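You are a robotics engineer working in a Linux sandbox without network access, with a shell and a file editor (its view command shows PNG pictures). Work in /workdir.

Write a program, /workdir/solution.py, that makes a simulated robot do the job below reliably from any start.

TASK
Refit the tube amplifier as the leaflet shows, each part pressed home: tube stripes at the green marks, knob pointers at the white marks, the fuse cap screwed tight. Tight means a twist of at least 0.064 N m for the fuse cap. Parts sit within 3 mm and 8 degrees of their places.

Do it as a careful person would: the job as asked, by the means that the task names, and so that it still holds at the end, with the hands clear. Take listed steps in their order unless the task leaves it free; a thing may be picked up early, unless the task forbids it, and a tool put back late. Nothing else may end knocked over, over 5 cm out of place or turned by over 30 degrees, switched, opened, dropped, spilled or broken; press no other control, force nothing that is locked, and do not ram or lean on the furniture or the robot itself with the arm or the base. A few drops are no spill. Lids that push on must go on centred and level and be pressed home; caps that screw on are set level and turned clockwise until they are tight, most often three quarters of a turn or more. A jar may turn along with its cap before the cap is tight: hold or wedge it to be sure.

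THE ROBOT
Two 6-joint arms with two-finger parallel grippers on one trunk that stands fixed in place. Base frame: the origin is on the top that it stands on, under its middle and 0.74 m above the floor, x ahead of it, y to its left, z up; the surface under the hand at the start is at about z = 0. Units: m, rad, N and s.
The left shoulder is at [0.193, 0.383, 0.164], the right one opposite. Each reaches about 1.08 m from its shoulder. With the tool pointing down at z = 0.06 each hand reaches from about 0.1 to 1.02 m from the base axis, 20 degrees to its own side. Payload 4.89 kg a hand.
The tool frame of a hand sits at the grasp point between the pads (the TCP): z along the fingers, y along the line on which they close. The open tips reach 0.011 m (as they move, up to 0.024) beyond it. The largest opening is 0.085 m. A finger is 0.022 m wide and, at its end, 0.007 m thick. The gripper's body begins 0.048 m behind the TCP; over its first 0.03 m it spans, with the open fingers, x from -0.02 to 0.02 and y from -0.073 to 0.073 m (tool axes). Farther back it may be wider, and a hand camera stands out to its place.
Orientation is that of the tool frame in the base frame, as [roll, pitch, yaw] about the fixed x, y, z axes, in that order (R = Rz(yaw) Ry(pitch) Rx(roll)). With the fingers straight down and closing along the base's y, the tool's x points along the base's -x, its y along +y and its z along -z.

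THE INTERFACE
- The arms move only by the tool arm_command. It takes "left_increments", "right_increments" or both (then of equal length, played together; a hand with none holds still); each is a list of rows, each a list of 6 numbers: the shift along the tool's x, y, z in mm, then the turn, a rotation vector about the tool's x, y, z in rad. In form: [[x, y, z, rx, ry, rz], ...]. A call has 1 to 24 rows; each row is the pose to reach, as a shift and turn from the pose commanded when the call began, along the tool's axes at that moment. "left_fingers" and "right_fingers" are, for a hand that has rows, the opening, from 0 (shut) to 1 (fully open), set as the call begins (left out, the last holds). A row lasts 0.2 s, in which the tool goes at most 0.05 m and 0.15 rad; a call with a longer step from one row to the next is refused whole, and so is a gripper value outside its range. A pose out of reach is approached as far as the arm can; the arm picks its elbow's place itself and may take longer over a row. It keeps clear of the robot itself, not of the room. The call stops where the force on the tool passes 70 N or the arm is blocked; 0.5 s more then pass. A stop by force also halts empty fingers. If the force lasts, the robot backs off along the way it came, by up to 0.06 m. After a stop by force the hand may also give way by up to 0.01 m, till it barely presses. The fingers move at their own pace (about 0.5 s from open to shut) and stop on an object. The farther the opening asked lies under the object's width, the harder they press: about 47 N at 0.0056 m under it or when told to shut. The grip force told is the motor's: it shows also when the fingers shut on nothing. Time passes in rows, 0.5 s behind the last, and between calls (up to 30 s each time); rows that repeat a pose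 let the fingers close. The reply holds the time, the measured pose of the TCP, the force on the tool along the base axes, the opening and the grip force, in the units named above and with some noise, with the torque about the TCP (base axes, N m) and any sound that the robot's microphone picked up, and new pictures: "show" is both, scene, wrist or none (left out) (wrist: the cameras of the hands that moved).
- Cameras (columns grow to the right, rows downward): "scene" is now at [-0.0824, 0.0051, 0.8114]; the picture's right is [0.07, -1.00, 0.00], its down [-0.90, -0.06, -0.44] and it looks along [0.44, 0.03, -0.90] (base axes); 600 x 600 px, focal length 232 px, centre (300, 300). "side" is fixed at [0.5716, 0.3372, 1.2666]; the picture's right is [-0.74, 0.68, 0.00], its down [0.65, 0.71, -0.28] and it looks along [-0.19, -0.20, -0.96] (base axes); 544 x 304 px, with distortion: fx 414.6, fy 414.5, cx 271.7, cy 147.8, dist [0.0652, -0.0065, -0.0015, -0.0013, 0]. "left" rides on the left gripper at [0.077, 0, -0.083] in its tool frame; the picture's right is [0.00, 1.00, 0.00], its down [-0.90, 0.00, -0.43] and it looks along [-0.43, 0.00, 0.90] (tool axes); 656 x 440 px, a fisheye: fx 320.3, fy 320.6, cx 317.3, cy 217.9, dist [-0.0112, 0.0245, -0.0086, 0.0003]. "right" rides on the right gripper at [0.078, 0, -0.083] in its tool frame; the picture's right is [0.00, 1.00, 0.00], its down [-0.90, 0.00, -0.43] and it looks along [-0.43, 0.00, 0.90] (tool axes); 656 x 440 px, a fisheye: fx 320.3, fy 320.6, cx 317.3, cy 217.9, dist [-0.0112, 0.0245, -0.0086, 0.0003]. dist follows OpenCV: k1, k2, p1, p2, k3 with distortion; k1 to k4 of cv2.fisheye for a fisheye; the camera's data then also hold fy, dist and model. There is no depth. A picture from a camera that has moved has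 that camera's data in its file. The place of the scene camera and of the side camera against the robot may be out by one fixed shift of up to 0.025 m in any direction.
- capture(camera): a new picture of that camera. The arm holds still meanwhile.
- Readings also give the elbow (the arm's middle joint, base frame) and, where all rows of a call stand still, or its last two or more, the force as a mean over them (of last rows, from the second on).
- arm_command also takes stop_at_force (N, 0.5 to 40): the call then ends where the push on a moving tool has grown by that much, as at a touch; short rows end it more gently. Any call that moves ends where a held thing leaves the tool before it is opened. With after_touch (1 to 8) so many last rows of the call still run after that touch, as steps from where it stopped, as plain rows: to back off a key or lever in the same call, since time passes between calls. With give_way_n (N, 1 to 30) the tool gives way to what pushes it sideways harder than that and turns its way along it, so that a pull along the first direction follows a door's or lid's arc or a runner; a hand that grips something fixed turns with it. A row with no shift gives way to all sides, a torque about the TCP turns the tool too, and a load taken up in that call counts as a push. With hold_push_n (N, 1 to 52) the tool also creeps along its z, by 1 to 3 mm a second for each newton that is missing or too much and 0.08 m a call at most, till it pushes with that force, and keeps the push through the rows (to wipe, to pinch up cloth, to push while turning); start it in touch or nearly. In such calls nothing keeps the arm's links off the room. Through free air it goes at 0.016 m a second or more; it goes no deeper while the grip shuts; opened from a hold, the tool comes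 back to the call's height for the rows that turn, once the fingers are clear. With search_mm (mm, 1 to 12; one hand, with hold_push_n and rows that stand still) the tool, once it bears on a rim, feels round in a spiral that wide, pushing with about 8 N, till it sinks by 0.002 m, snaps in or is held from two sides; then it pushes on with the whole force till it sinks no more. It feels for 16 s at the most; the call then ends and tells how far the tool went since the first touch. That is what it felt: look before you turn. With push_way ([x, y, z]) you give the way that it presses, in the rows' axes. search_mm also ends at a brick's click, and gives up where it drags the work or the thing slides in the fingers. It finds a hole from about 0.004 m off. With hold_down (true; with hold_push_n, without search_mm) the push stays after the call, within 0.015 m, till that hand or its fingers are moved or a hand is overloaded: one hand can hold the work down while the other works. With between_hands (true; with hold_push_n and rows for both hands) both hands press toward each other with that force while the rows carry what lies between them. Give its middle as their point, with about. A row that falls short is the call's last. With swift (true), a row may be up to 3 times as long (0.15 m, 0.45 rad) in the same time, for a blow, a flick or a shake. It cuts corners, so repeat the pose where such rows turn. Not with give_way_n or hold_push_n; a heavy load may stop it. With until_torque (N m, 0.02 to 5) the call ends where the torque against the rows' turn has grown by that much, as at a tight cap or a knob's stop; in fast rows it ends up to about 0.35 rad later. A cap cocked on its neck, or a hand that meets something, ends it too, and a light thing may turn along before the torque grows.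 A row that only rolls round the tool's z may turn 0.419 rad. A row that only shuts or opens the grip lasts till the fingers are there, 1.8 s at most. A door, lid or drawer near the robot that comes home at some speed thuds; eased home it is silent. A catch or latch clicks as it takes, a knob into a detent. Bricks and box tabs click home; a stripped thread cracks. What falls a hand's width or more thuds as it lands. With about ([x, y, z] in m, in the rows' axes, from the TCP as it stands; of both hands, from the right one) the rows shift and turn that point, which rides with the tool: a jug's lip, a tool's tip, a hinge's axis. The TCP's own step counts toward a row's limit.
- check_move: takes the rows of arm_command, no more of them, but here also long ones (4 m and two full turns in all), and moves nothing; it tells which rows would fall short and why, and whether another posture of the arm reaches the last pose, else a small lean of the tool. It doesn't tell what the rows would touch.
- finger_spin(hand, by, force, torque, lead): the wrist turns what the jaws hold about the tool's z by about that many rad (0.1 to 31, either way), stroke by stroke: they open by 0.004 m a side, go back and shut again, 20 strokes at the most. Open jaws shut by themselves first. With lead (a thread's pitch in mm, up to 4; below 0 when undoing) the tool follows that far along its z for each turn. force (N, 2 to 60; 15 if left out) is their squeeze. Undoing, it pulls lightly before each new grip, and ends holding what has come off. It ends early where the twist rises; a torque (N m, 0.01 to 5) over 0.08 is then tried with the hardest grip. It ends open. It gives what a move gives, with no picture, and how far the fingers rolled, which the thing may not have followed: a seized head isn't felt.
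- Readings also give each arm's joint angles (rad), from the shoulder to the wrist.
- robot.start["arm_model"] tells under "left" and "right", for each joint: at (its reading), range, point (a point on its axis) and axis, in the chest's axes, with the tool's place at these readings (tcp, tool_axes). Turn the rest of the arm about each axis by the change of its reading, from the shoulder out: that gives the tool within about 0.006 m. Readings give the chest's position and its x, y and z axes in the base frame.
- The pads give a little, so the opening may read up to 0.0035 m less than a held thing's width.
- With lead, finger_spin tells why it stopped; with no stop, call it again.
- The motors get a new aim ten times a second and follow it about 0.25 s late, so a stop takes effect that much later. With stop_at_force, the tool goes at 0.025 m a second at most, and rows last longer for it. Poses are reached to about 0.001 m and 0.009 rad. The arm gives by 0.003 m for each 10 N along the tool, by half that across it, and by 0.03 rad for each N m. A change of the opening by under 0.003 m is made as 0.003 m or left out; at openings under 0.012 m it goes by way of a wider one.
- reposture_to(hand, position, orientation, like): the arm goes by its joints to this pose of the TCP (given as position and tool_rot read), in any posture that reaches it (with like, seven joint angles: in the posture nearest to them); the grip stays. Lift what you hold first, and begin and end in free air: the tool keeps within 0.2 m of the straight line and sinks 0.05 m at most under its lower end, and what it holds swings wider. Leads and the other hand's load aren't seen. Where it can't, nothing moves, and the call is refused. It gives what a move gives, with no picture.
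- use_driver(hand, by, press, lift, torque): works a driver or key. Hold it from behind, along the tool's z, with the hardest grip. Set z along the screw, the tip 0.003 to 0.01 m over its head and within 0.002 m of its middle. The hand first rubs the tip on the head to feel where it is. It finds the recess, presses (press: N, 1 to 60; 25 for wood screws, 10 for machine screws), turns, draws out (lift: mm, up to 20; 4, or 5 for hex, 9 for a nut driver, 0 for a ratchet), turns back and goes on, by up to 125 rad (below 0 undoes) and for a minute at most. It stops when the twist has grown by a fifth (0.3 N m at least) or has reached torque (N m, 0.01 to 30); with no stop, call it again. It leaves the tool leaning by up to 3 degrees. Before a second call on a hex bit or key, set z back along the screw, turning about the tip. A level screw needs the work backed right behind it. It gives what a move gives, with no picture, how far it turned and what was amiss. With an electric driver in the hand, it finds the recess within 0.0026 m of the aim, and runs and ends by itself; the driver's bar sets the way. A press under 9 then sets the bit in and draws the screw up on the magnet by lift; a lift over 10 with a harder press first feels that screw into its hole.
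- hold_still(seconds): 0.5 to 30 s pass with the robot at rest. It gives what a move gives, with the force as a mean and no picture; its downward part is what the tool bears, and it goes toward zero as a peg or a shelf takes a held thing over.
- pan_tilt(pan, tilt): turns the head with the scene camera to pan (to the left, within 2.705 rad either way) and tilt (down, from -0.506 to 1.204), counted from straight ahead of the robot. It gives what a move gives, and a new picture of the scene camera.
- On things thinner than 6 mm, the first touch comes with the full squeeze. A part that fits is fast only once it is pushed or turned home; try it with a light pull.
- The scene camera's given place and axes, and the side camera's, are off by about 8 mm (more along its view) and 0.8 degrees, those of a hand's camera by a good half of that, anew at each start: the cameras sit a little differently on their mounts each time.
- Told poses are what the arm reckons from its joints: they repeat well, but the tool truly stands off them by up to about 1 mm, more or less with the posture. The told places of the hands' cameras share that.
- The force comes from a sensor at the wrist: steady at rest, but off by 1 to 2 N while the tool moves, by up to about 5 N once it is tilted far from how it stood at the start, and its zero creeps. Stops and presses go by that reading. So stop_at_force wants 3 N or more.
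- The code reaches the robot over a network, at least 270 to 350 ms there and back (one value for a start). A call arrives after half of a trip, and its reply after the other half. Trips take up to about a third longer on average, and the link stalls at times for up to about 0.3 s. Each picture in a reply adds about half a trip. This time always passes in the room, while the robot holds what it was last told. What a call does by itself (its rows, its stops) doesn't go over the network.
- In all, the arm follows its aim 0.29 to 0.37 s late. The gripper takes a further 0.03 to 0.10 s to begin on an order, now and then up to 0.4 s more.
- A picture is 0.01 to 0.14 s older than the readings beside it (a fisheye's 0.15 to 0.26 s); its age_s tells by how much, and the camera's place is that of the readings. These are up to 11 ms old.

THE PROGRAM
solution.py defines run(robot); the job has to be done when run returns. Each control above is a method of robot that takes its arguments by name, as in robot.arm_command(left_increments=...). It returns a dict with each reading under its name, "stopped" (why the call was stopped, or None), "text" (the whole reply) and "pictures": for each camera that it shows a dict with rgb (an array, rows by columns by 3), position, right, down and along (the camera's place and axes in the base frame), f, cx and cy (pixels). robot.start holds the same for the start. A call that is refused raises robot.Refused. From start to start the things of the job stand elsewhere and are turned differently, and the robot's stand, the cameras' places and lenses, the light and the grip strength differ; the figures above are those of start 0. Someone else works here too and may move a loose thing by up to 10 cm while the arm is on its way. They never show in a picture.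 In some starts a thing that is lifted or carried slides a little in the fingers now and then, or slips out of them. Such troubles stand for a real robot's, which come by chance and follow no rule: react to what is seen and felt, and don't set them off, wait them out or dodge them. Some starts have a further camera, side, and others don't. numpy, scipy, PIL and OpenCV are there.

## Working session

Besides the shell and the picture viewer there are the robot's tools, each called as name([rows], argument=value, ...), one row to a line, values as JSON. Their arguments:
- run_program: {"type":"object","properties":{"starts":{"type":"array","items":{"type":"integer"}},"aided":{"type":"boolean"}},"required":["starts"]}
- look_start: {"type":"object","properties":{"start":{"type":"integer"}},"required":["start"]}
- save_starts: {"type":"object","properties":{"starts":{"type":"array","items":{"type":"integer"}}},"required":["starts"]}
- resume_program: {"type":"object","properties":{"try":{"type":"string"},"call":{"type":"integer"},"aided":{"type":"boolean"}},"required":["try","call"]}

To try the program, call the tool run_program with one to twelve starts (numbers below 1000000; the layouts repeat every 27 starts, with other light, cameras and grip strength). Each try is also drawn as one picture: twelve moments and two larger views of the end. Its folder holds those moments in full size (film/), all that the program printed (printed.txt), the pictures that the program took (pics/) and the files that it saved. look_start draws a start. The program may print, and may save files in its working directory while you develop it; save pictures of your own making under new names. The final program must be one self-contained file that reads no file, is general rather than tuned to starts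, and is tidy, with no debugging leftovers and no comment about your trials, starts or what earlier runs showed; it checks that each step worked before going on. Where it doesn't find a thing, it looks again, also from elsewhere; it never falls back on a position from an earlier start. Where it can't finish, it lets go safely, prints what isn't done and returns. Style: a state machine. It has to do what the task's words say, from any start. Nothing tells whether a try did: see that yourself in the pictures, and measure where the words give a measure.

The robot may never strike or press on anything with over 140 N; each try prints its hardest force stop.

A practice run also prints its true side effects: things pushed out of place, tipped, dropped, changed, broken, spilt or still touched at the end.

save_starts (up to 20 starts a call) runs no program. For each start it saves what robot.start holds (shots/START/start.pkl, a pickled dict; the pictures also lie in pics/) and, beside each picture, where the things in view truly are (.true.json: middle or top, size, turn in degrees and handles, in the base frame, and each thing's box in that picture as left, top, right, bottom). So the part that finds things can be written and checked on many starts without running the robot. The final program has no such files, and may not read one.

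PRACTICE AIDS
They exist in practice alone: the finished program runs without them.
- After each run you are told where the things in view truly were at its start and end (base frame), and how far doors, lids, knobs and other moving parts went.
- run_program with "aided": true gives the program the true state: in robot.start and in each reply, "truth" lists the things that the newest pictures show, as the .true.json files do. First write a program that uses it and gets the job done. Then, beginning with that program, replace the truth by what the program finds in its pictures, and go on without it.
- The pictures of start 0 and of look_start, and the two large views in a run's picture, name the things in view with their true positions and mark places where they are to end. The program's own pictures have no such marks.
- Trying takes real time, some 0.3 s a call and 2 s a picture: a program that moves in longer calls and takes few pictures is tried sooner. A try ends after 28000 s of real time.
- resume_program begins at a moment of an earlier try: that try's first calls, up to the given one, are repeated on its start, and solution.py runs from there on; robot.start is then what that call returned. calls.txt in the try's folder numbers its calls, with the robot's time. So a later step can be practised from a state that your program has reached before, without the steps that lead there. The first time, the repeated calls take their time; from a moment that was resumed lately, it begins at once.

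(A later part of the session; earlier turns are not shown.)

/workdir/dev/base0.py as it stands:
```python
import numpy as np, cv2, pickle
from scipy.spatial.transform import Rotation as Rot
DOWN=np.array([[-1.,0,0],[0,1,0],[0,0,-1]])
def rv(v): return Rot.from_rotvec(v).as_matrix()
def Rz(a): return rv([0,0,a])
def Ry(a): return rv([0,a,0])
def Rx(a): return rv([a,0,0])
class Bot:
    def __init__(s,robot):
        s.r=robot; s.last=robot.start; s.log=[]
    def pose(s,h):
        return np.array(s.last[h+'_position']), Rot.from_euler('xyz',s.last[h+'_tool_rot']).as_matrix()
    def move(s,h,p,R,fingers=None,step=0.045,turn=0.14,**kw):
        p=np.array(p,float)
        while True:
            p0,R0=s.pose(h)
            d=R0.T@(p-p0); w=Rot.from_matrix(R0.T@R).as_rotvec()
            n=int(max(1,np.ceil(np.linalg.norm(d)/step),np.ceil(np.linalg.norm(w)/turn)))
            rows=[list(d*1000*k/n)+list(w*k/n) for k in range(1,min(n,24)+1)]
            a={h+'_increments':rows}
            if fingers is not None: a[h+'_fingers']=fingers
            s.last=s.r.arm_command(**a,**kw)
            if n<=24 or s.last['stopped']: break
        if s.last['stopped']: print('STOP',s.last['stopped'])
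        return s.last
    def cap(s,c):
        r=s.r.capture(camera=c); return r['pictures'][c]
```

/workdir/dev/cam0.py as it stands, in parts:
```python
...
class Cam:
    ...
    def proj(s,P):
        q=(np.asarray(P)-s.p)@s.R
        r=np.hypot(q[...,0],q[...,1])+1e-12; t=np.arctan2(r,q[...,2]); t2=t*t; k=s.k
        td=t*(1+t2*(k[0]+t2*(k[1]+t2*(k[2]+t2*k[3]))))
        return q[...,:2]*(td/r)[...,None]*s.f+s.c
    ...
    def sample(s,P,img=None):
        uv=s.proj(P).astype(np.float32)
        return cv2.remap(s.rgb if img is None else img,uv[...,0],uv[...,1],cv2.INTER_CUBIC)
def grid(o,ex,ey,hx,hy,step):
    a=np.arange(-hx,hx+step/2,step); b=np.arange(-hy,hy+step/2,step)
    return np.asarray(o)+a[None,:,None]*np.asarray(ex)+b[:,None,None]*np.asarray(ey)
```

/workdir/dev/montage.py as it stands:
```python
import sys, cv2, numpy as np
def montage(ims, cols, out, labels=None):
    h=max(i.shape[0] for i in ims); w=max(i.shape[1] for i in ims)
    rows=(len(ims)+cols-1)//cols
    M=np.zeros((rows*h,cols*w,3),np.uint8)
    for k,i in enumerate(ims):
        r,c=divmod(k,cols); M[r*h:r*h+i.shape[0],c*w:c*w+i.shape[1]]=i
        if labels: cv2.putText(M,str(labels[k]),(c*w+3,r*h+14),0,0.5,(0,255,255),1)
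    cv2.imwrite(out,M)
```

View /workdir/v/a.png

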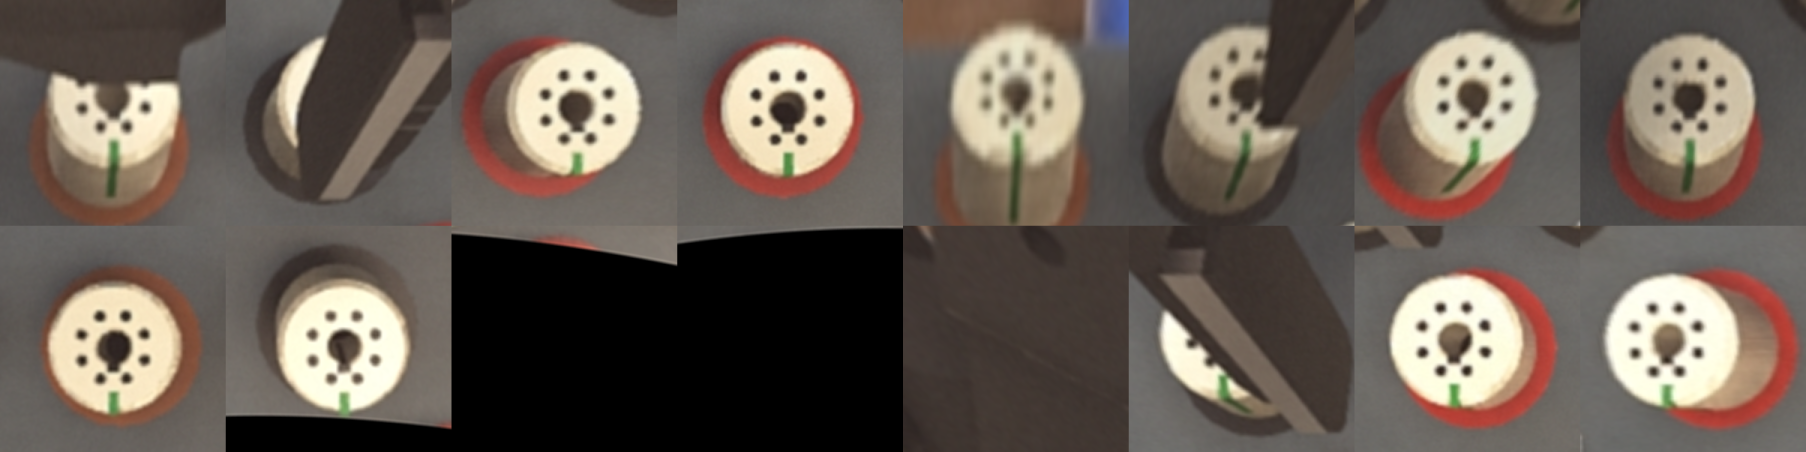

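```bash
cd /workdir; cat > dev/fit_amp.py <<'E'
import sys,pickle; sys.path.insert(0,'dev')
from cam0 import *
from scipy.optimize import least_squares
D=pickle.load(open('runs/006_start0/cal.pkl','rb'))
P=np.array([[0.4175,0.0546],[0.3487,-0.0644],[0.3474,0.0056],[0.3468,0.1019],[0.3459,0.1686],[0.298,-0.029],[0.2974,0.0528],[0.2961,0.1351]]); P=np.c_[P,np.full(8,0.065)]
st=0.00025
g=grid([0,0,0],[1,0,0],[0,1,0],0.013,0.013,st)
rr=np.hypot(g[...,0],g[...,1])
T=np.zeros(rr.shape,np.float32)
for k in range(8):
    a=np.radians(22.5+45*k); T-=np.exp(-((g[...,0]-0.00875*np.cos(a))**2+(g[...,1]-0.00875*np.sin(a))**2)/(2*0.0011**2))
mask=((rr>0.0065)&(rr<0.0115)).astype(np.float32)
def find(c,p,w):
    G=grid(p,[1,0,0],[0,1,0],0.013+w,0.013+w,st); uv=c.proj(G)
    if uv.min()<2 or uv[...,0].max()>653 or uv[...,1].max()>437: return None
    I=c.sample(G,c.rgb.astype(np.float32).mean(2))
    S=cv2.matchTemplate(I,T,cv2.TM_CCOEFF_NORMED,mask=mask); S[~np.isfinite(S)]=0
    j,i=np.unravel_index(S.argmax(),S.shape)
    if not(0<i<S.shape[1]-1 and 0<j<S.shape[0]-1) or S.max()<0.8: return None
    di=0.5*(S[j,i-1]-S[j,i+1])/(S[j,i-1]-2*S[j,i]+S[j,i+1]); dj=0.5*(S[j-1,i]-S[j+1,i])/(S[j-1,i]-2*S[j,i]+S[j+1,i])
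    return c.proj(p+[(i+di)*st-w,(j+dj)*st-w,0]),S.max()
def mk(d,x,mode):
    c=Cam(d[4]); R=Rot.from_euler('xyz',d[2]).as_matrix()
    if mode==1: c.p=np.array(d[1])+R@[0.078 if d[0]=='right' else 0.077,0,-0.083]
    c.p=c.p+c.R@x[:3]; c.R=c.R@Rot.from_rotvec(x[3:]).as_matrix(); return c
res={}
for mode in (0,1):
  for h in ('right','left'):
    DD=[d for d in D if d[0]==h]; x=np.zeros(6); Q=P.copy()
    for it in range(3):
        obs=[]
        for n,d in enumerate(DD):
            c=mk(d,x,mode)
            for k in range(8):
                f=find(c,Q[k],0.008 if it==0 else 0.002)
                if f: obs.append((n,k,f[0],f[1]))
        def r(v):
            cs=[mk(d,v[:6],mode) for d in DD]; Q=v[6:].reshape(8,3)
            return np.concatenate([cs[n].proj(Q[k])-uv for n,k,uv,_ in obs])
        o=least_squares(r,np.r_[x,Q.ravel()],loss='soft_l1',f_scale=0.3,x_scale=0.001); x=o.x[:6]; Q=o.x[6:].reshape(8,3)
    print(mode,h,len(obs),'rms',np.sqrt(np.mean(o.fun**2)),np.round(x*1000,2),np.mean([a[3] for a in obs])); print(np.round(Q*1000,2))
    e=o.fun.reshape(-1,2)
    for n in range(len(DD)):
        m=[i for i,a in enumerate(obs) if a[0]==n]
        if m and mode==0: print('  ',n,len(m),np.round(e[m].mean(0),2),np.round(e[m].std(0),2))
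    res[mode,h]=(x,Q)
pickle.dump(res,open('dev/ampfit.pkl','wb'))
E
python3 dev/fit_amp.py
```

```text
0 right 112 rms 0.1441154045452957 [-5.1   6.17  0.58  1.41  2.29  9.47] 0.9665032
[[421.4   49.27  71.05]
 [353.35 -66.7   71.16]
 [353.35   1.28  71.  ]
 [353.36  97.31  71.27]
 [353.36 165.46  71.03]
 [303.33 -32.67  71.24]
 [303.34  49.33  71.32]
 [303.33 131.31  71.37]]
   0 8 [0.24 0.2 ] [0.03 0.06]
   1 8 [-0.13  0.02] [0.06 0.07]
   2 7 [0.18 0.04] [0.03 0.05]
   3 8 [0.02 0.07] [0.07 0.06]
   4 8 [-0.01 -0.01] [0.08 0.07]
   5 8 [0.07 0.08] [0.09 0.06]
   6 8 [-0.1  -0.13] [0.06 0.07]
   7 8 [ 0.14 -0.28] [0.03 0.07]
   8 7 [ 0.08 -0.04] [0.13 0.06]
   9 8 [-0.08  0.15] [0.05 0.05]
   10 5 [-0.09  0.03] [0.18 0.09]
   11 5 [-0.06 -0.19] [0.12 0.08]
   12 3 [-0.02  0.03] [0.06 0.06]
   13 5 [-0.04 -0.04] [0.04 0.03]
   14 6 [-0.2  0. ] [0.1  0.06]
   15 5 [-0.01 -0.23] [0.04 0.09]
   16 5 [-0.12  0.13] [0.08 0.05]
0 left 76 rms 0.1810992906133723 [  2.35   2.91  -0.72   1.45 -11.34   7.13] 0.9588155
[[422.51  49.25  70.76]
 [352.7  -66.34  70.93]
 [353.57   1.93  70.72]
 [354.85  98.33  70.76]
 [355.68 166.26  71.28]
 [302.92 -31.53  70.82]
 [304.    50.81  70.6 ]
 [305.11 133.07  70.79]]
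   0 8 [ 0.14 -0.  ] [0.04 0.05]
   1 8 [-0.04 -0.16] [0.16 0.09]
   2 7 [ 0.31 -0.2 ] [0.1  0.12]
   3 7 [0.09 0.24] [0.08 0.11]
   4 7 [-0.13  0.22] [0.11 0.09]
   5 8 [ 0.03 -0.12] [0.06 0.06]
   6 7 [-0.37  0.03] [0.09 0.06]
   7 8 [-0.02 -0.03] [0.09 0.08]
   8 8 [-0.19  0.09] [0.09 0.11]
   9 8 [ 0.09 -0.01] [0.08 0.07]
1 right 112 rms 0.1982925772486442 [-5.32  6.31  1.13  0.77  2.87  9.5 ] 0.9656214
[[422.03  49.87  70.9 ]
 [354.16 -65.92  70.85]
 [354.12   1.94  70.85]
 [354.09  97.91  70.96]
 [354.08 165.79  70.98]
 [304.15 -31.91  70.89]
 [304.11  49.97  70.99]
 [304.08 131.89  71.02]]
1 left 76 rms 0.14811873957975277 [ 1.52  4.25  0.01  6.22 -7.82  3.66] 0.96105754
[[422.04  48.95  71.32]
 [352.9  -66.63  71.29]
 [353.47   1.49  71.32]
 [354.35  97.6   71.44]
 [354.88 165.78  71.4 ]
 [303.12 -32.1   71.32]
 [303.84  50.01  71.34]
 [304.61 132.    71.51]]
```

```bash
cd /workdir; cat > dev/amp_views.py <<'E'
import sys,pickle; sys.path.insert(0,'dev')
from cam0 import *
from montage import *
D=pickle.load(open('runs/006_start0/cal.pkl','rb'))
x,Q=pickle.load(open('dev/ampfit.pkl','rb'))[0,'right']
def mk(d):
    c=Cam(d[4]); c.p=c.p+c.R@x[:3]; c.R=c.R@Rot.from_rotvec(x[3:]).as_matrix(); return c
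cams=[mk(d) for d in D if d[0]=='right']
O=np.array([0.35335,0.0493,0])
def elev(ci,xy,half=0.02,z0=0.035,z1=0.095,step=0.0002,gain=1.0):
    # vertical plane through xy, facing the camera
    c=cams[ci]; p=O+[xy[0],xy[1],(z0+z1)/2]; d=p-c.p; d[2]=0; d/=np.linalg.norm(d); ex=np.array([d[1],-d[0],0])
    G=grid(p,ex,[0,0,-1],half,(z1-z0)/2,step); im=np.clip(c.sample(G)[:,:,::-1]*gain,0,255).astype(np.uint8).copy()
    for z in np.arange(np.ceil(z0*100)/100,z1,0.01):
        r=int((z1-z)/step); cv2.line(im,(0,r),(10,r),(0,255,255)); cv2.putText(im,'%d'%round(z*1000),(12,r+4),0,0.35,(0,255,255))
    cv2.line(im,(im.shape[1]//2,0),(im.shape[1]//2,20),(0,255,0)); return im
def plan(ci,xy,z,half=0.02,step=0.0002,gain=1.0,circ=()):
    G=grid(O+[xy[0],xy[1],z],[0,-1,0],[-1,0,0],half,half,step); im=np.clip(cams[ci].sample(G)[:,:,::-1]*gain,0,255).astype(np.uint8).copy()
    m=im.shape[0]//2; cv2.drawMarker(im,(m,m),(0,255,0),0,9,1)
    for r in circ: cv2.circle(im,(m,m),int(round(r/step)),(0,255,255),1)
    return im
if __name__=='__main__':
    # plane sweep of the white marks and text for the deck height
    for z in np.arange(0.046,0.06,0.001):
        G=grid(O+[-0.075,0.02,z],[0,-1,0],[-1,0,0],0.11,0.006,0.0004)
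        I=[cams[i].sample(G).mean(2) for i in (0,1,9,13,14)]
        print(round(z,3),np.round(np.mean([np.corrcoef(a.ravel(),b.ravel())[0,1] for a in I for b in I]),3))
    G=grid(O+[0,0,0.053],[0,-1,0],[-1,0,0],0.18,0.135,0.0003)
    im=cams[0].sample(G)[:,:,::-1].copy()
    for v in range(-180,181,20):
        cv2.putText(im,str(v),(int((180-v)/0.3)-8,12),0,0.35,(0,255,255)); cv2.line(im,(int((180-v)/0.3),15),(int((180-v)/0.3),25),(0,255,255))
    for v in range(-120,121,20):
        cv2.putText(im,str(v),(14,int((135-v)/0.3)+4),0,0.35,(0,255,255)); cv2.line(im,(0,int((135-v)/0.3)),(12,int((135-v)/0.3)),(0,255,255))
    cv2.imwrite('v/a.png',im)
E
python3 dev/amp_views.py
```

```text
0.046 0.404
0.047 0.434
0.048 0.467
0.049 0.505
0.05 0.549
0.051 0.6
0.052 0.656
0.053 0.715
0.054 0.775
0.055 0.829
0.056 0.868
0.057 0.882
0.058 0.872
0.059 0.845
```

View /workdir/v/a.png

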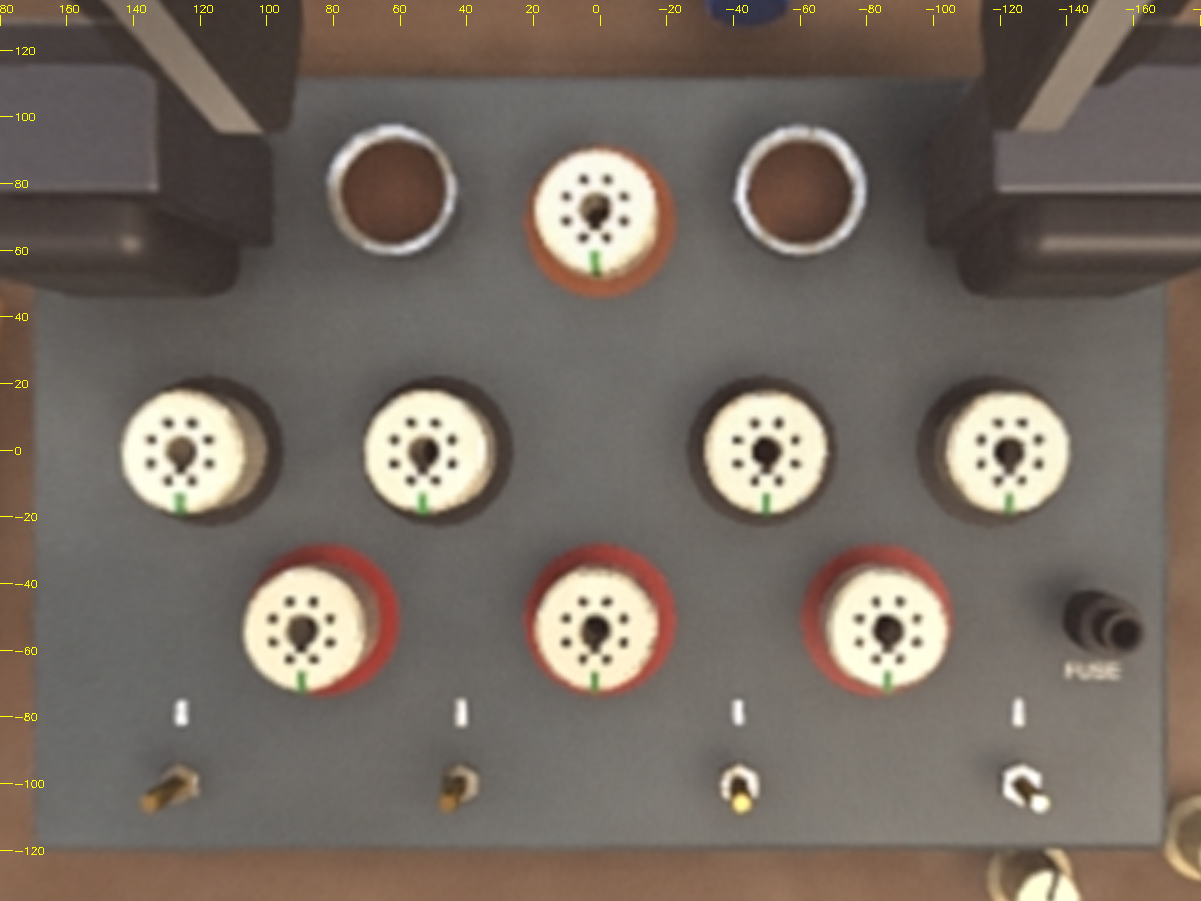

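```bash
cd /workdir; cat > dev/t1.py <<'E'
import sys; sys.path.insert(0,'dev')
from amp_views import *
ims=[]
ims+=[plan(i,(-0.098,-0.123),0.073,circ=(0.003,)) for i in (0,10,11,12)]+[elev(i,(-0.098,-0.123),z0=0.045,z1=0.085) for i in (11,12,14)]
ims+=[plan(i,(-0.098,0.041),0.073,circ=(0.003,)) for i in (0,13,14,3)]+[plan(i,(-0.098,0.041),0.057,circ=(0.003,)) for i in (0,13,14)]
ims+=[plan(i,(-0.050,-0.144),0.073,gain=2,circ=(0.0035,0.006)) for i in (0,10,11,12)]+[elev(i,(-0.050,-0.144),z0=0.045,z1=0.085,gain=2) for i in (11,12,13)]
ims+=[plan(i,(0.074,-0.058),0.065,circ=(0.015,0.018)) for i in (0,15,16,3)]+[plan(i,(0.074,0.058),0.065,circ=(0.015,0.018)) for i in (15,16,3)]
montage(ims,7,'v/a.png')
E
python3 dev/t1.py
```

```text
(no output)
```

View /workdir/v/a.png

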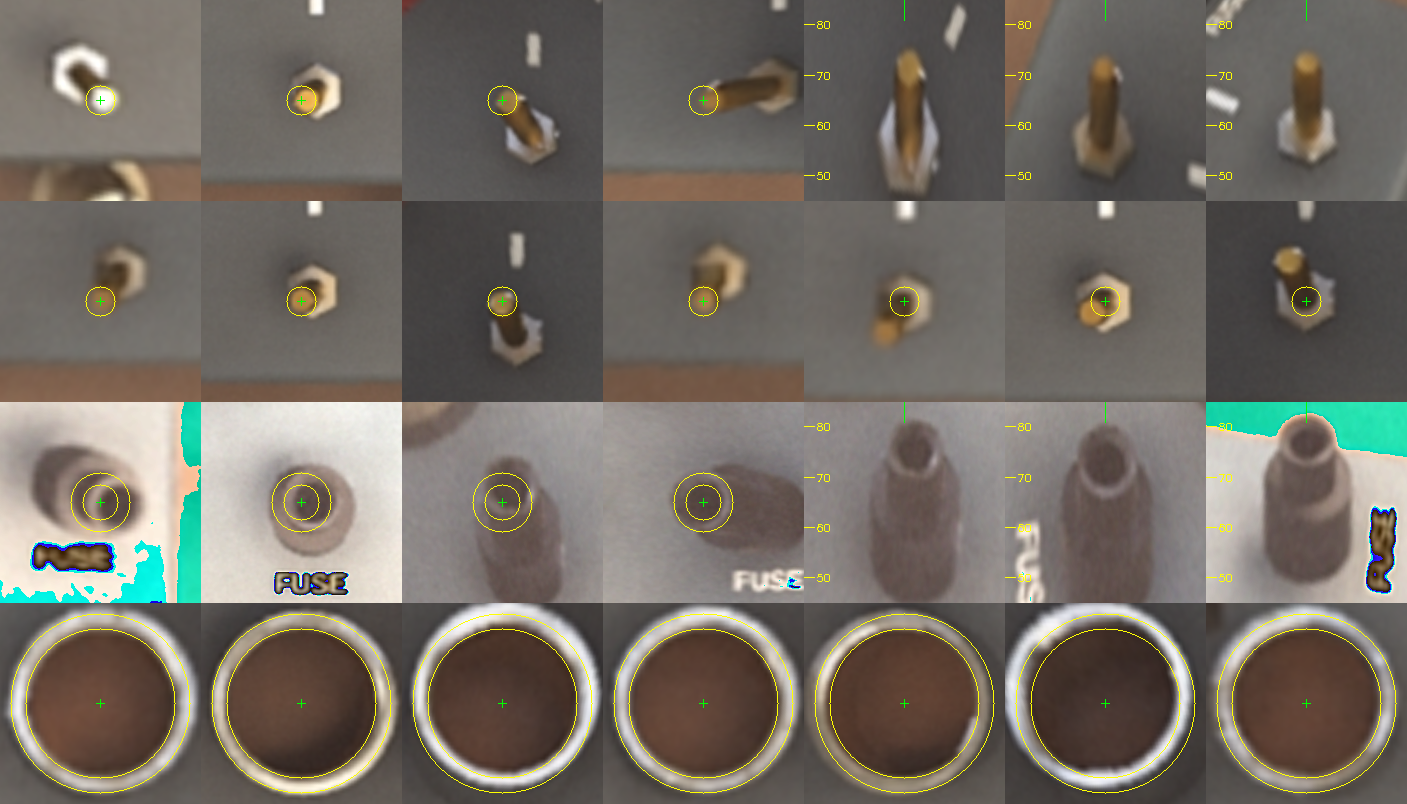

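```bash
cd /workdir; sed -i 's/\[:,:,::-1\]\*gain/[:,:,::-1]*float(gain)/g' dev/amp_views.py; cat > dev/t1.py <<'E'
import sys; sys.path.insert(0,'dev')
from amp_views import *
ims=[]
ims+=[plan(i,(-0.050,-0.145),0.077,gain=1.8,circ=(0.0055,),half=0.014,step=0.00014) for i in (0,1,10,11,12,13,3)]
ims+=[plan(i,(-0.050,-0.145),0.057,gain=1.8,circ=(0.0085,),half=0.014,step=0.00014) for i in (0,1,10,11,12,13,3)]
ims+=[plan(i,(0.074,-0.058),0.067,circ=(0.015,0.018)) for i in (0,15,16,3)]+[plan(i,(0.074,0.058),0.067,circ=(0.015,0.018)) for i in (15,16,3)]
ims+=[elev(i,(0.074,-0.124),half=0.05,z0=0.04,z1=0.14,step=0.0005,gain=1.8) for i in (11,12,16,4,8)]+[plan(i,(0.074,-0.124),0.115,half=0.05,step=0.0005,gain=1.8) for i in (3,15)]
montage(ims,7,'v/a.png')
E
python3 dev/t1.py
```

```text
(no output)
```

View /workdir/v/a.png

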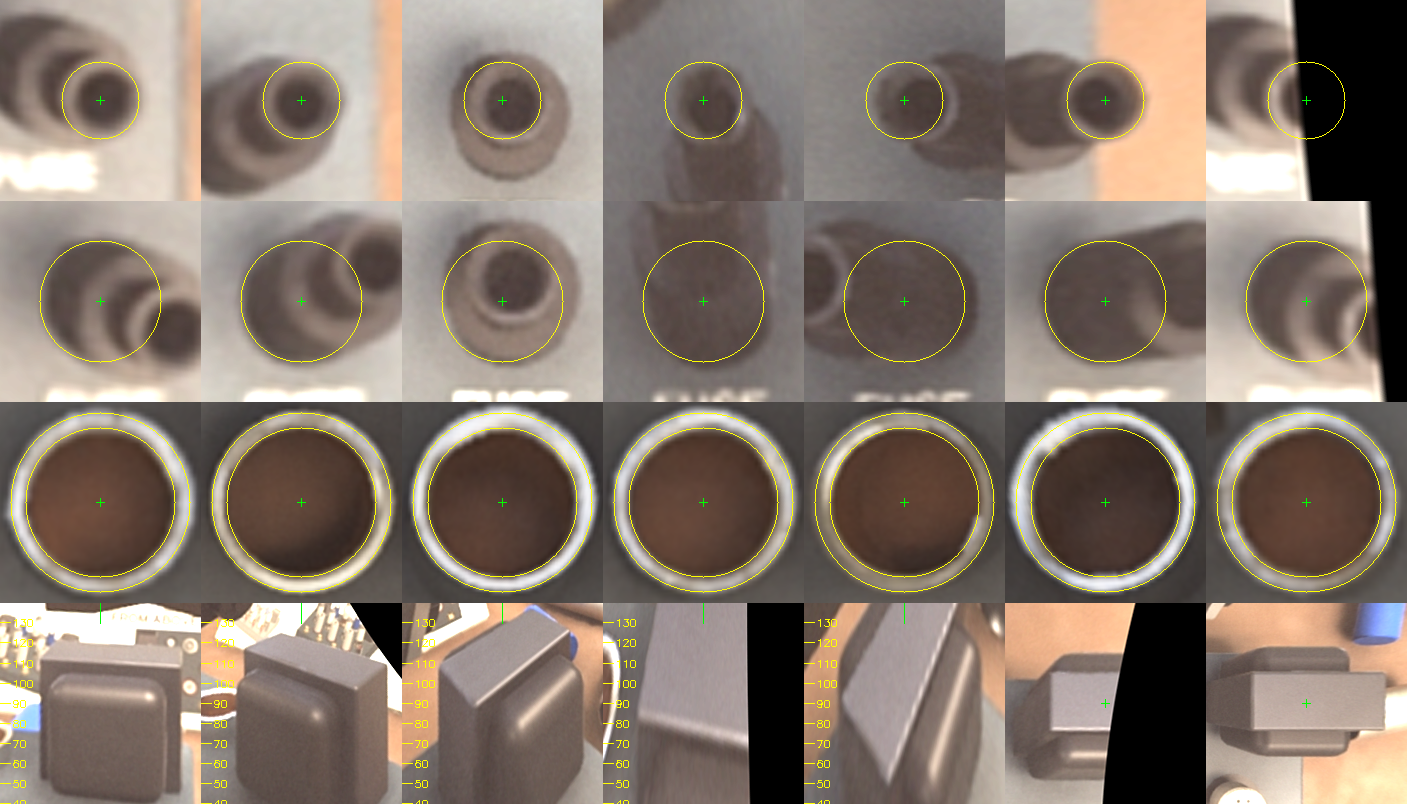

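```bash
cd /workdir
cat > dev/kin0.py <<'E'
import numpy as np
from scipy.spatial.transform import Rotation as Rot
MIR=np.diag([1.,-1,1]); BASE=np.array([0.06,-0.42,0.164]); Z=np.array([0,0,1.])
LIM=np.array([[-2.96,2.96],[-1.65,1.95],[0.04,2.85],[-1.15,4.76],[0.25,2.89],[-3.04,3.04]])
def fk(h,q):
    q=np.atleast_2d(q); c=np.cos; s=np.sin; q1,q2,q4,q5,q6,q7=[q[:,i:i+1] for i in range(6)]
    e=np.c_[c(q1),s(q1),0*q1]; n=np.c_[-s(q1),c(q1),0*q1]
    E=BASE+0.425*(s(q2)*e+c(q2)*Z); W1=E+0.392*(s(q2+q4)*e+c(q2+q4)*Z)
    f=q2+q4-q5; u=c(f)*e-s(f)*Z; w=-c(f)*Z-s(f)*e; t=s(q6)*w+c(q6)*n
    W=W1+0.134*n+0.1*u; x=-c(q7)*u-s(q7)*np.cross(t,u)
    R=np.stack([x,np.cross(t,x),t],-1); p=W+0.242*t
    if h=='left': return p@MIR,MIR@R@MIR
    return p,R
def ik(h,p,R):
    if h=='left': p,R=MIR@p,MIR@R@MIR
    t=R[:,2]; W=p-0.242*t-BASE; d=np.hypot(W[0],W[1])
    if d<0.14: return None
    q1=np.arctan2(W[1],W[0])-np.arcsin(0.134/d)
    e=np.array([np.cos(q1),np.sin(q1),0]); n=np.array([-e[1],e[0],0])
    q6=np.arccos(np.clip(t@n,-1,1)); f=np.arctan2(-t@e,-t[2]); u=np.cos(f)*e-np.sin(f)*Z
    a,b=(W-0.1*u)@e,(W-0.1*u)[2]; k=(a*a+b*b-0.425**2-0.392**2)/(2*0.425*0.392)
    if abs(k)>1: return None
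    q4=np.arccos(k); q2=np.arctan2(a,b)-np.arctan2(0.392*np.sin(q4),0.425+0.392*k)
    q7=np.arctan2(-R[:,0]@np.cross(t,u),-R[:,0]@u)
    q=np.array([q1,q2,q4,q2+q4-f,q6,q7])
    return q if np.all((q>=LIM[:,0])&(q<=LIM[:,1])) else None
E
cat > dev/jm0.py <<'E'
def jmove(b,h,p,R,**kw):
    p=np.array(p,float); q1=ik(h,p,R)
    if q1 is None: print('no ik',h,p); return
    q0=np.delete(b.last[h+'_joint angles'],2)
    n=2
    while True:
        P,RR=fk(h,np.linspace(q0,q1,n+1))
        if np.linalg.norm(np.diff(P,axis=0),axis=1).max()<0.045 and np.linalg.norm((Rot.from_matrix(RR[:-1]).inv()*Rot.from_matrix(RR[1:])).as_rotvec(),axis=1).max()<0.135: break
        n+=1
    P[-1]=p; RR[-1]=R; poses=list(zip(P[1:],RR[1:]))+[(p,R)]
    while poses:
        p0,R0=b.pose(h)
        rows=[list(R0.T@(a-p0)*1000)+list(Rot.from_matrix(R0.T@B).as_rotvec()) for a,B in poses[:24]]; poses=poses[24:]
        b.last=b.r.arm_command(**{h+'_increments':rows},**({} if poses else kw))
        if b.last['stopped']: print('STOP',b.last['stopped']); break
    e=np.linalg.norm(b.pose(h)[0]-p)
    if e>0.003: print('short',h,p,e,b.last['text'][:300])
    return b.last
E
python3 -c "
import sys,pickle; sys.path.insert(0,'dev')
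from kin0 import *
D=pickle.load(open('runs/006_start0/cal.pkl','rb'))
for h,p,r,q,pic in D[::3]:
    q=np.delete(q,2); P,R=fk(h,q); R0=Rot.from_euler('xyz',r).as_matrix()
    print(h,np.round((P[0]-p)*1000,1),np.round(Rot.from_matrix(R[0].T@R0).magnitude(),4),np.round(ik(h,np.array(p),R0)-q,3))
"
cat dev/base0.py dev/kin0.py dev/jm0.py > solution.py; cat >> solution.py <<'E'
VIEWS=[((0.36,-0.01,0.26),0,0.2),((0.50,-0.02,0.36),0,0.0),((0.36,0.10,0.29),90,0.15),((0.45,-0.03,0.33),170,0.1),((0.35,-0.15,0.30),90,0.15),((0.26,-0.14,0.30),0,0.15),((0.31,-0.34,0.32),0,0.2),((0.36,-0.42,0.32),90,0.2),((0.52,-0.32,0.33),0,0.1)]
def run(robot):
    b=Bot(robot); out=[]
    for h,sg in (('left',-1),('right',1)):
        p,R=b.pose(h); b.move(h,[p[0],p[1],0.38],DOWN)
    jmove(b,'left',(0.35,0.55,0.40),DOWN)
    for h,sg in (('right',1),('left',-1)):
        for p,yaw,tilt in VIEWS:
            r=jmove(b,h,np.array(p)*[1,sg,1],Rz(np.radians(yaw*sg))@Ry(tilt)@DOWN)
            c=robot.capture(camera=h)
            out.append((h,r[h+'_position'],r[h+'_tool_rot'],r[h+'_joint angles'],c['pictures'][h],r['left_joint angles'],r['right_joint angles']))
        jmove(b,h,(0.35,-0.55*sg,0.40),DOWN)
    pickle.dump(out,open('scan.pkl','wb'))
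E
```

```text
right [ 0.3 -0.2  0. ] 0.0011 [ 0.001 -0.     0.     0.    -0.    -0.001]
right [ 0.1  0.3 -0.5] 0.0009 [-0.    -0.001  0.001  0.    -0.     0.   ]
right [-0.4  0.3  0.1] 0.0005 [-0.001  0.     0.     0.     0.    -0.   ]
right [0.2 0.2 0.3] 0.001 [-0.    -0.     0.001  0.    -0.     0.001]
right [ 0.1 -0.1 -0.1] 0.0014 [ 0.    -0.001  0.001  0.001 -0.001  0.001]
right [ 0.2 -0.1  0.2] 0.0008 [ 0.    -0.     0.001  0.001 -0.001  0.   ]
left [0.6 0.4 0.4] 0.0021 [ 0.001  0.     0.001  0.001 -0.001 -0.001]
left [0.4 0.4 0.3] 0.0026 [ 0.001  0.001 -0.001 -0.002  0.    -0.   ]
left [-0.1 -0.2 -0. ] 0.0012 [-0.    -0.     0.     0.001  0.001 -0.001]
```

run_program(starts=[1,2,3,4])

```text
start 1: the program ran to its end; ended at 78 s after 41 calls; force stops 0; side effects: none; picture: runs/007_start1/film.png
truly, at the start (base frame, m): cartridge fuse middle [0.361, 0.369, 0.02], turned -113.0 degrees; brown based tube middle [0.508, 0.379, 0.065], turned -93.0 degrees; blue capacitor middle [0.132, -0.303, 0.015], turned 173.0 degrees; blue capacitor middle [0.448, -0.204, 0.015], turned -156.0 degrees; black based tube middle [0.533, 0.44, 0.055], turned -143.0 degrees; black based tube middle [0.483, 0.318, 0.055], turned -101.0 degrees; black based tube middle [0.447, 0.404, 0.055], turned -78.0 degrees; black based tube middle [0.254, 0.437, 0.015], turned 24.0 degrees; red based tube middle [0.472, 0.465, 0.042], turned -88.0 degrees; shield can middle [0.511, -0.059, 0.019], turned 125.0 degrees; red based tube middle [0.422, 0.343, 0.042], turned -148.0 degrees; shield can middle [0.556, -0.266, 0.019], turned 62.0 degrees; red based tube middle [0.267, 0.355, 0.014], turned 98.0 degrees; shield can middle [0.419, -0.303, 0.019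], turned -28.0 degrees; pointer knob middle [0.256, -0.156, 0.01], turned -81.0 degrees; pointer knob middle [0.279, -0.362, 0.01], turned 169.0 degrees
truly, at the end (base frame, m): cartridge fuse middle [0.361, 0.369, 0.02], turned -113.0 degrees; brown based tube middle [0.508, 0.379, 0.065], turned -93.0 degrees; blue capacitor middle [0.132, -0.303, 0.015], turned 173.0 degrees; blue capacitor middle [0.448, -0.204, 0.015], turned -156.0 degrees; black based tube middle [0.533, 0.44, 0.055], turned -143.0 degrees; black based tube middle [0.483, 0.318, 0.055], turned -101.0 degrees; black based tube middle [0.447, 0.404, 0.055], turned -78.0 degrees; black based tube middle [0.254, 0.437, 0.015], turned 24.0 degrees; red based tube middle [0.472, 0.465, 0.042], turned -88.0 degrees; shield can middle [0.511, -0.059, 0.019], turned 125.0 degrees; red based tube middle [0.422, 0.343, 0.042], turned -148.0 degrees; shield can middle [0.556, -0.266, 0.019], turned 62.0 degrees; red based tube middle [0.267, 0.355, 0.014], turned 98.0 degrees; shield can middle [0.419, -0.303, 0.019], turned -28.0 degrees; pointer knob middle [0.256, -0.156, 0.01], turned -81.0 degrees; pointer knob middle [0.279, -0.362, 0.01], turned 169.0 degrees

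start 2: the program ran to its end; ended at 79 s after 41 calls; force stops 0; side effects: none; picture: runs/007_start2/film.png
truly, at the start (base frame, m): cartridge fuse middle [0.284, 0.199, 0.02], turned -90.0 degrees; brown based tube middle [0.416, 0.265, 0.065], turned -70.0 degrees; blue capacitor middle [0.372, -0.47, 0.015], turned 72.0 degrees; blue capacitor middle [0.59, -0.331, 0.015], turned -74.0 degrees; black based tube middle [0.416, 0.331, 0.055], turned -120.0 degrees; black based tube middle [0.416, 0.199, 0.055], turned -78.0 degrees; black based tube middle [0.35, 0.265, 0.055], turned -55.0 degrees; black based tube middle [0.178, 0.36, 0.015], turned 100.0 degrees; red based tube middle [0.35, 0.331, 0.042], turned -65.0 degrees; shield can middle [0.49, -0.386, 0.019], turned 132.0 degrees; red based tube middle [0.315, 0.149, 0.014], turned 77.0 degrees; shield can middle [0.603, -0.447, 0.019], turned -45.0 degrees; red based tube middle [0.178, 0.257, 0.014], turned 104.0 degrees; shield can middle [0.244, -0.526, 0.019], turned 69.0 degrees; pointer knob middle [0.094, -0.172, 0.01], turned 15.0 degrees; pointer knob middle [0.167, -0.224, 0.01], turned -113.0 degrees
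truly, at the end (base frame, m): cartridge fuse middle [0.284, 0.199, 0.02], turned -90.0 degrees; brown based tube middle [0.416, 0.265, 0.065], turned -70.0 degrees; blue capacitor middle [0.372, -0.47, 0.015], turned 72.0 degrees; blue capacitor middle [0.59, -0.331, 0.015], turned -74.0 degrees; black based tube middle [0.416, 0.331, 0.055], turned -120.0 degrees; black based tube middle [0.416, 0.199, 0.055], turned -78.0 degrees; black based tube middle [0.35, 0.265, 0.055], turned -55.0 degrees; black based tube middle [0.178, 0.36, 0.015], turned 100.0 degrees; red based tube middle [0.35, 0.331, 0.042], turned -65.0 degrees; shield can middle [0.49, -0.386, 0.019], turned 132.0 degrees; red based tube middle [0.315, 0.149, 0.014], turned 77.0 degrees; shield can middle [0.603, -0.447, 0.019], turned -45.0 degrees; red based tube middle [0.178, 0.257, 0.014], turned 104.0 degrees; shield can middle [0.244, -0.526, 0.019], turned 69.0 degrees; pointer knob middle [0.094, -0.172, 0.01], turned 15.0 degrees; pointer knob middle [0.167, -0.224, 0.01], turned -113.0 degrees

start 3: the program ran to its end; ended at 75 s after 41 calls; force stops 0; side effects: none; picture: runs/007_start3/film.png
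truly, at the start (base frame, m): cartridge fuse middle [0.22, 0.245, 0.02], turned -98.0 degrees; brown based tube middle [0.359, 0.293, 0.065], turned -78.0 degrees; blue capacitor middle [0.418, -0.387, 0.015], turned 161.0 degrees; blue capacitor middle [0.471, -0.241, 0.015], turned -98.0 degrees; black based tube middle [0.525, 0.327, 0.015], turned 170.0 degrees; black based tube middle [0.484, 0.279, 0.015], turned -141.0 degrees; black based tube middle [0.294, 0.302, 0.055], turned -63.0 degrees; black based tube middle [0.279, 0.496, 0.015], turned 42.0 degrees; red based tube middle [0.478, 0.479, 0.014], turned 41.0 degrees; shield can middle [0.517, 0.019, 0.019], turned -140.0 degrees; red based tube middle [0.285, 0.237, 0.042], turned -133.0 degrees; shield can middle [0.617, -0.37, 0.019], turned -79.0 degrees; red based tube middle [0.229, 0.311, 0.042], turned -90.0 degrees; shield can middle [0.563, -0.482, 0.019], turned -127.0 degrees; pointer knob middle [0.189, -0.112, 0.01], turned 49.0 degrees; pointer knob middle [0.196, -0.326, 0.01], turned 2.0 degrees
truly, at the end (base frame, m): cartridge fuse middle [0.22, 0.245, 0.02], turned -98.0 degrees; brown based tube middle [0.359, 0.293, 0.065], turned -78.0 degrees; blue capacitor middle [0.418, -0.387, 0.015], turned 161.0 degrees; blue capacitor middle [0.471, -0.241, 0.015], turned -98.0 degrees; black based tube middle [0.525, 0.327, 0.015], turned 170.0 degrees; black based tube middle [0.484, 0.279, 0.015], turned -141.0 degrees; black based tube middle [0.294, 0.302, 0.055], turned -63.0 degrees; black based tube middle [0.279, 0.496, 0.015], turned 42.0 degrees; red based tube middle [0.478, 0.479, 0.014], turned 41.0 degrees; shield can middle [0.517, 0.019, 0.019], turned -140.0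 degrees; red based tube middle [0.285, 0.237, 0.042], turned -133.0 degrees; shield can middle [0.617, -0.37, 0.019], turned -79.0 degrees; red based tube middle [0.229, 0.311, 0.042], turned -90.0 degrees; shield can middle [0.563, -0.482, 0.019], turned -127.0 degrees; pointer knob middle [0.189, -0.112, 0.01], turned 49.0 degrees; pointer knob middle [0.196, -0.326, 0.01], turned 2.0 degrees

start 4: the program ran to its end; ended at 78 s after 41 calls; force stops 0; side effects: none; picture: runs/007_start4/film.png
truly, at the start (base frame, m): cartridge fuse middle [0.265, 0.343, 0.02], turned -88.0 degrees; brown based tube middle [0.395, 0.414, 0.065], turned -68.0 degrees; blue capacitor middle [0.05, -0.245, 0.015], turned -73.0 degrees; blue capacitor middle [0.399, -0.364, 0.015], turned 32.0 degrees; black based tube middle [0.583, 0.414, 0.015], turned 149.0 degrees; black based tube middle [0.511, 0.3, 0.015], turned 64.0 degrees; black based tube middle [0.329, 0.412, 0.055], turned -53.0 degrees; black based tube middle [0.209, 0.466, 0.015], turned 173.0 degrees; red based tube middle [0.326, 0.478, 0.042], turned -63.0 degrees; shield can middle [0.109, -0.013, 0.019], turned -108.0 degrees; red based tube middle [0.303, 0.254, 0.014], turned -86.0 degrees; shield can middle [0.41, -0.184, 0.019], turned 161.0 degrees; red based tube middle [0.263, 0.409, 0.042], turned -80.0 degrees; shield can middle [0.54, -0.19, 0.019], turned -87.0 degrees; pointer knob middle [0.122, -0.121, 0.01], turned 78.0 degrees; pointer knob middle [0.212, -0.245, 0.01], turned -172.0 degrees
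truly, at the end (base frame, m): cartridge fuse middle [0.265, 0.343, 0.02], turned -88.0 degrees; brown based tube middle [0.395, 0.414, 0.065], turned -68.0 degrees; blue capacitor middle [0.05, -0.245, 0.015], turned -73.0 degrees; blue capacitor middle [0.399, -0.364, 0.015], turned 32.0 degrees; black based tube middle [0.583, 0.414, 0.015], turned 149.0 degrees; black based tube middle [0.511, 0.3, 0.015], turned 64.0 degrees; black based tube middle [0.329, 0.412, 0.055], turned -53.0 degrees; black based tube middle [0.209, 0.466, 0.015], turned 173.0 degrees; red based tube middle [0.326, 0.478, 0.042], turned -63.0 degrees; shield can middle [0.109, -0.013, 0.019], turned -108.0 degrees; red based tube middle [0.303, 0.254, 0.014], turned -86.0 degrees; shield can middle [0.41, -0.184, 0.019], turned 161.0 degrees; red based tube middle [0.263, 0.409, 0.042], turned -80.0 degrees; shield can middle [0.54, -0.19, 0.019], turned -87.0 degrees; pointer knob middle [0.122, -0.121, 0.01], turned 78.0 degrees; pointer knob middle [0.212, -0.245, 0.01], turned -172.0 degrees
```

```bash
cd /workdir; ls runs; cat runs/007*/printed.txt
```

```text
003_start3
004_start0
005_start0
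006_start0
007_start1
007_start2
007_start3
007_start4
```

```bash
cd /workdir; python3 -c "
import sys,pickle; sys.path.insert(0,'dev')
from montage import *
D=pickle.load(open('runs/007_start2/scan.pkl','rb'))
ims=[cv2.resize(d[4]['rgb'][::-1,::-1,::-1],None,fx=0.6,fy=0.6,interpolation=cv2.INTER_AREA) for d in D]
montage(ims,5,'v/a.png',range(18))
"
```

```text
(no output)
```

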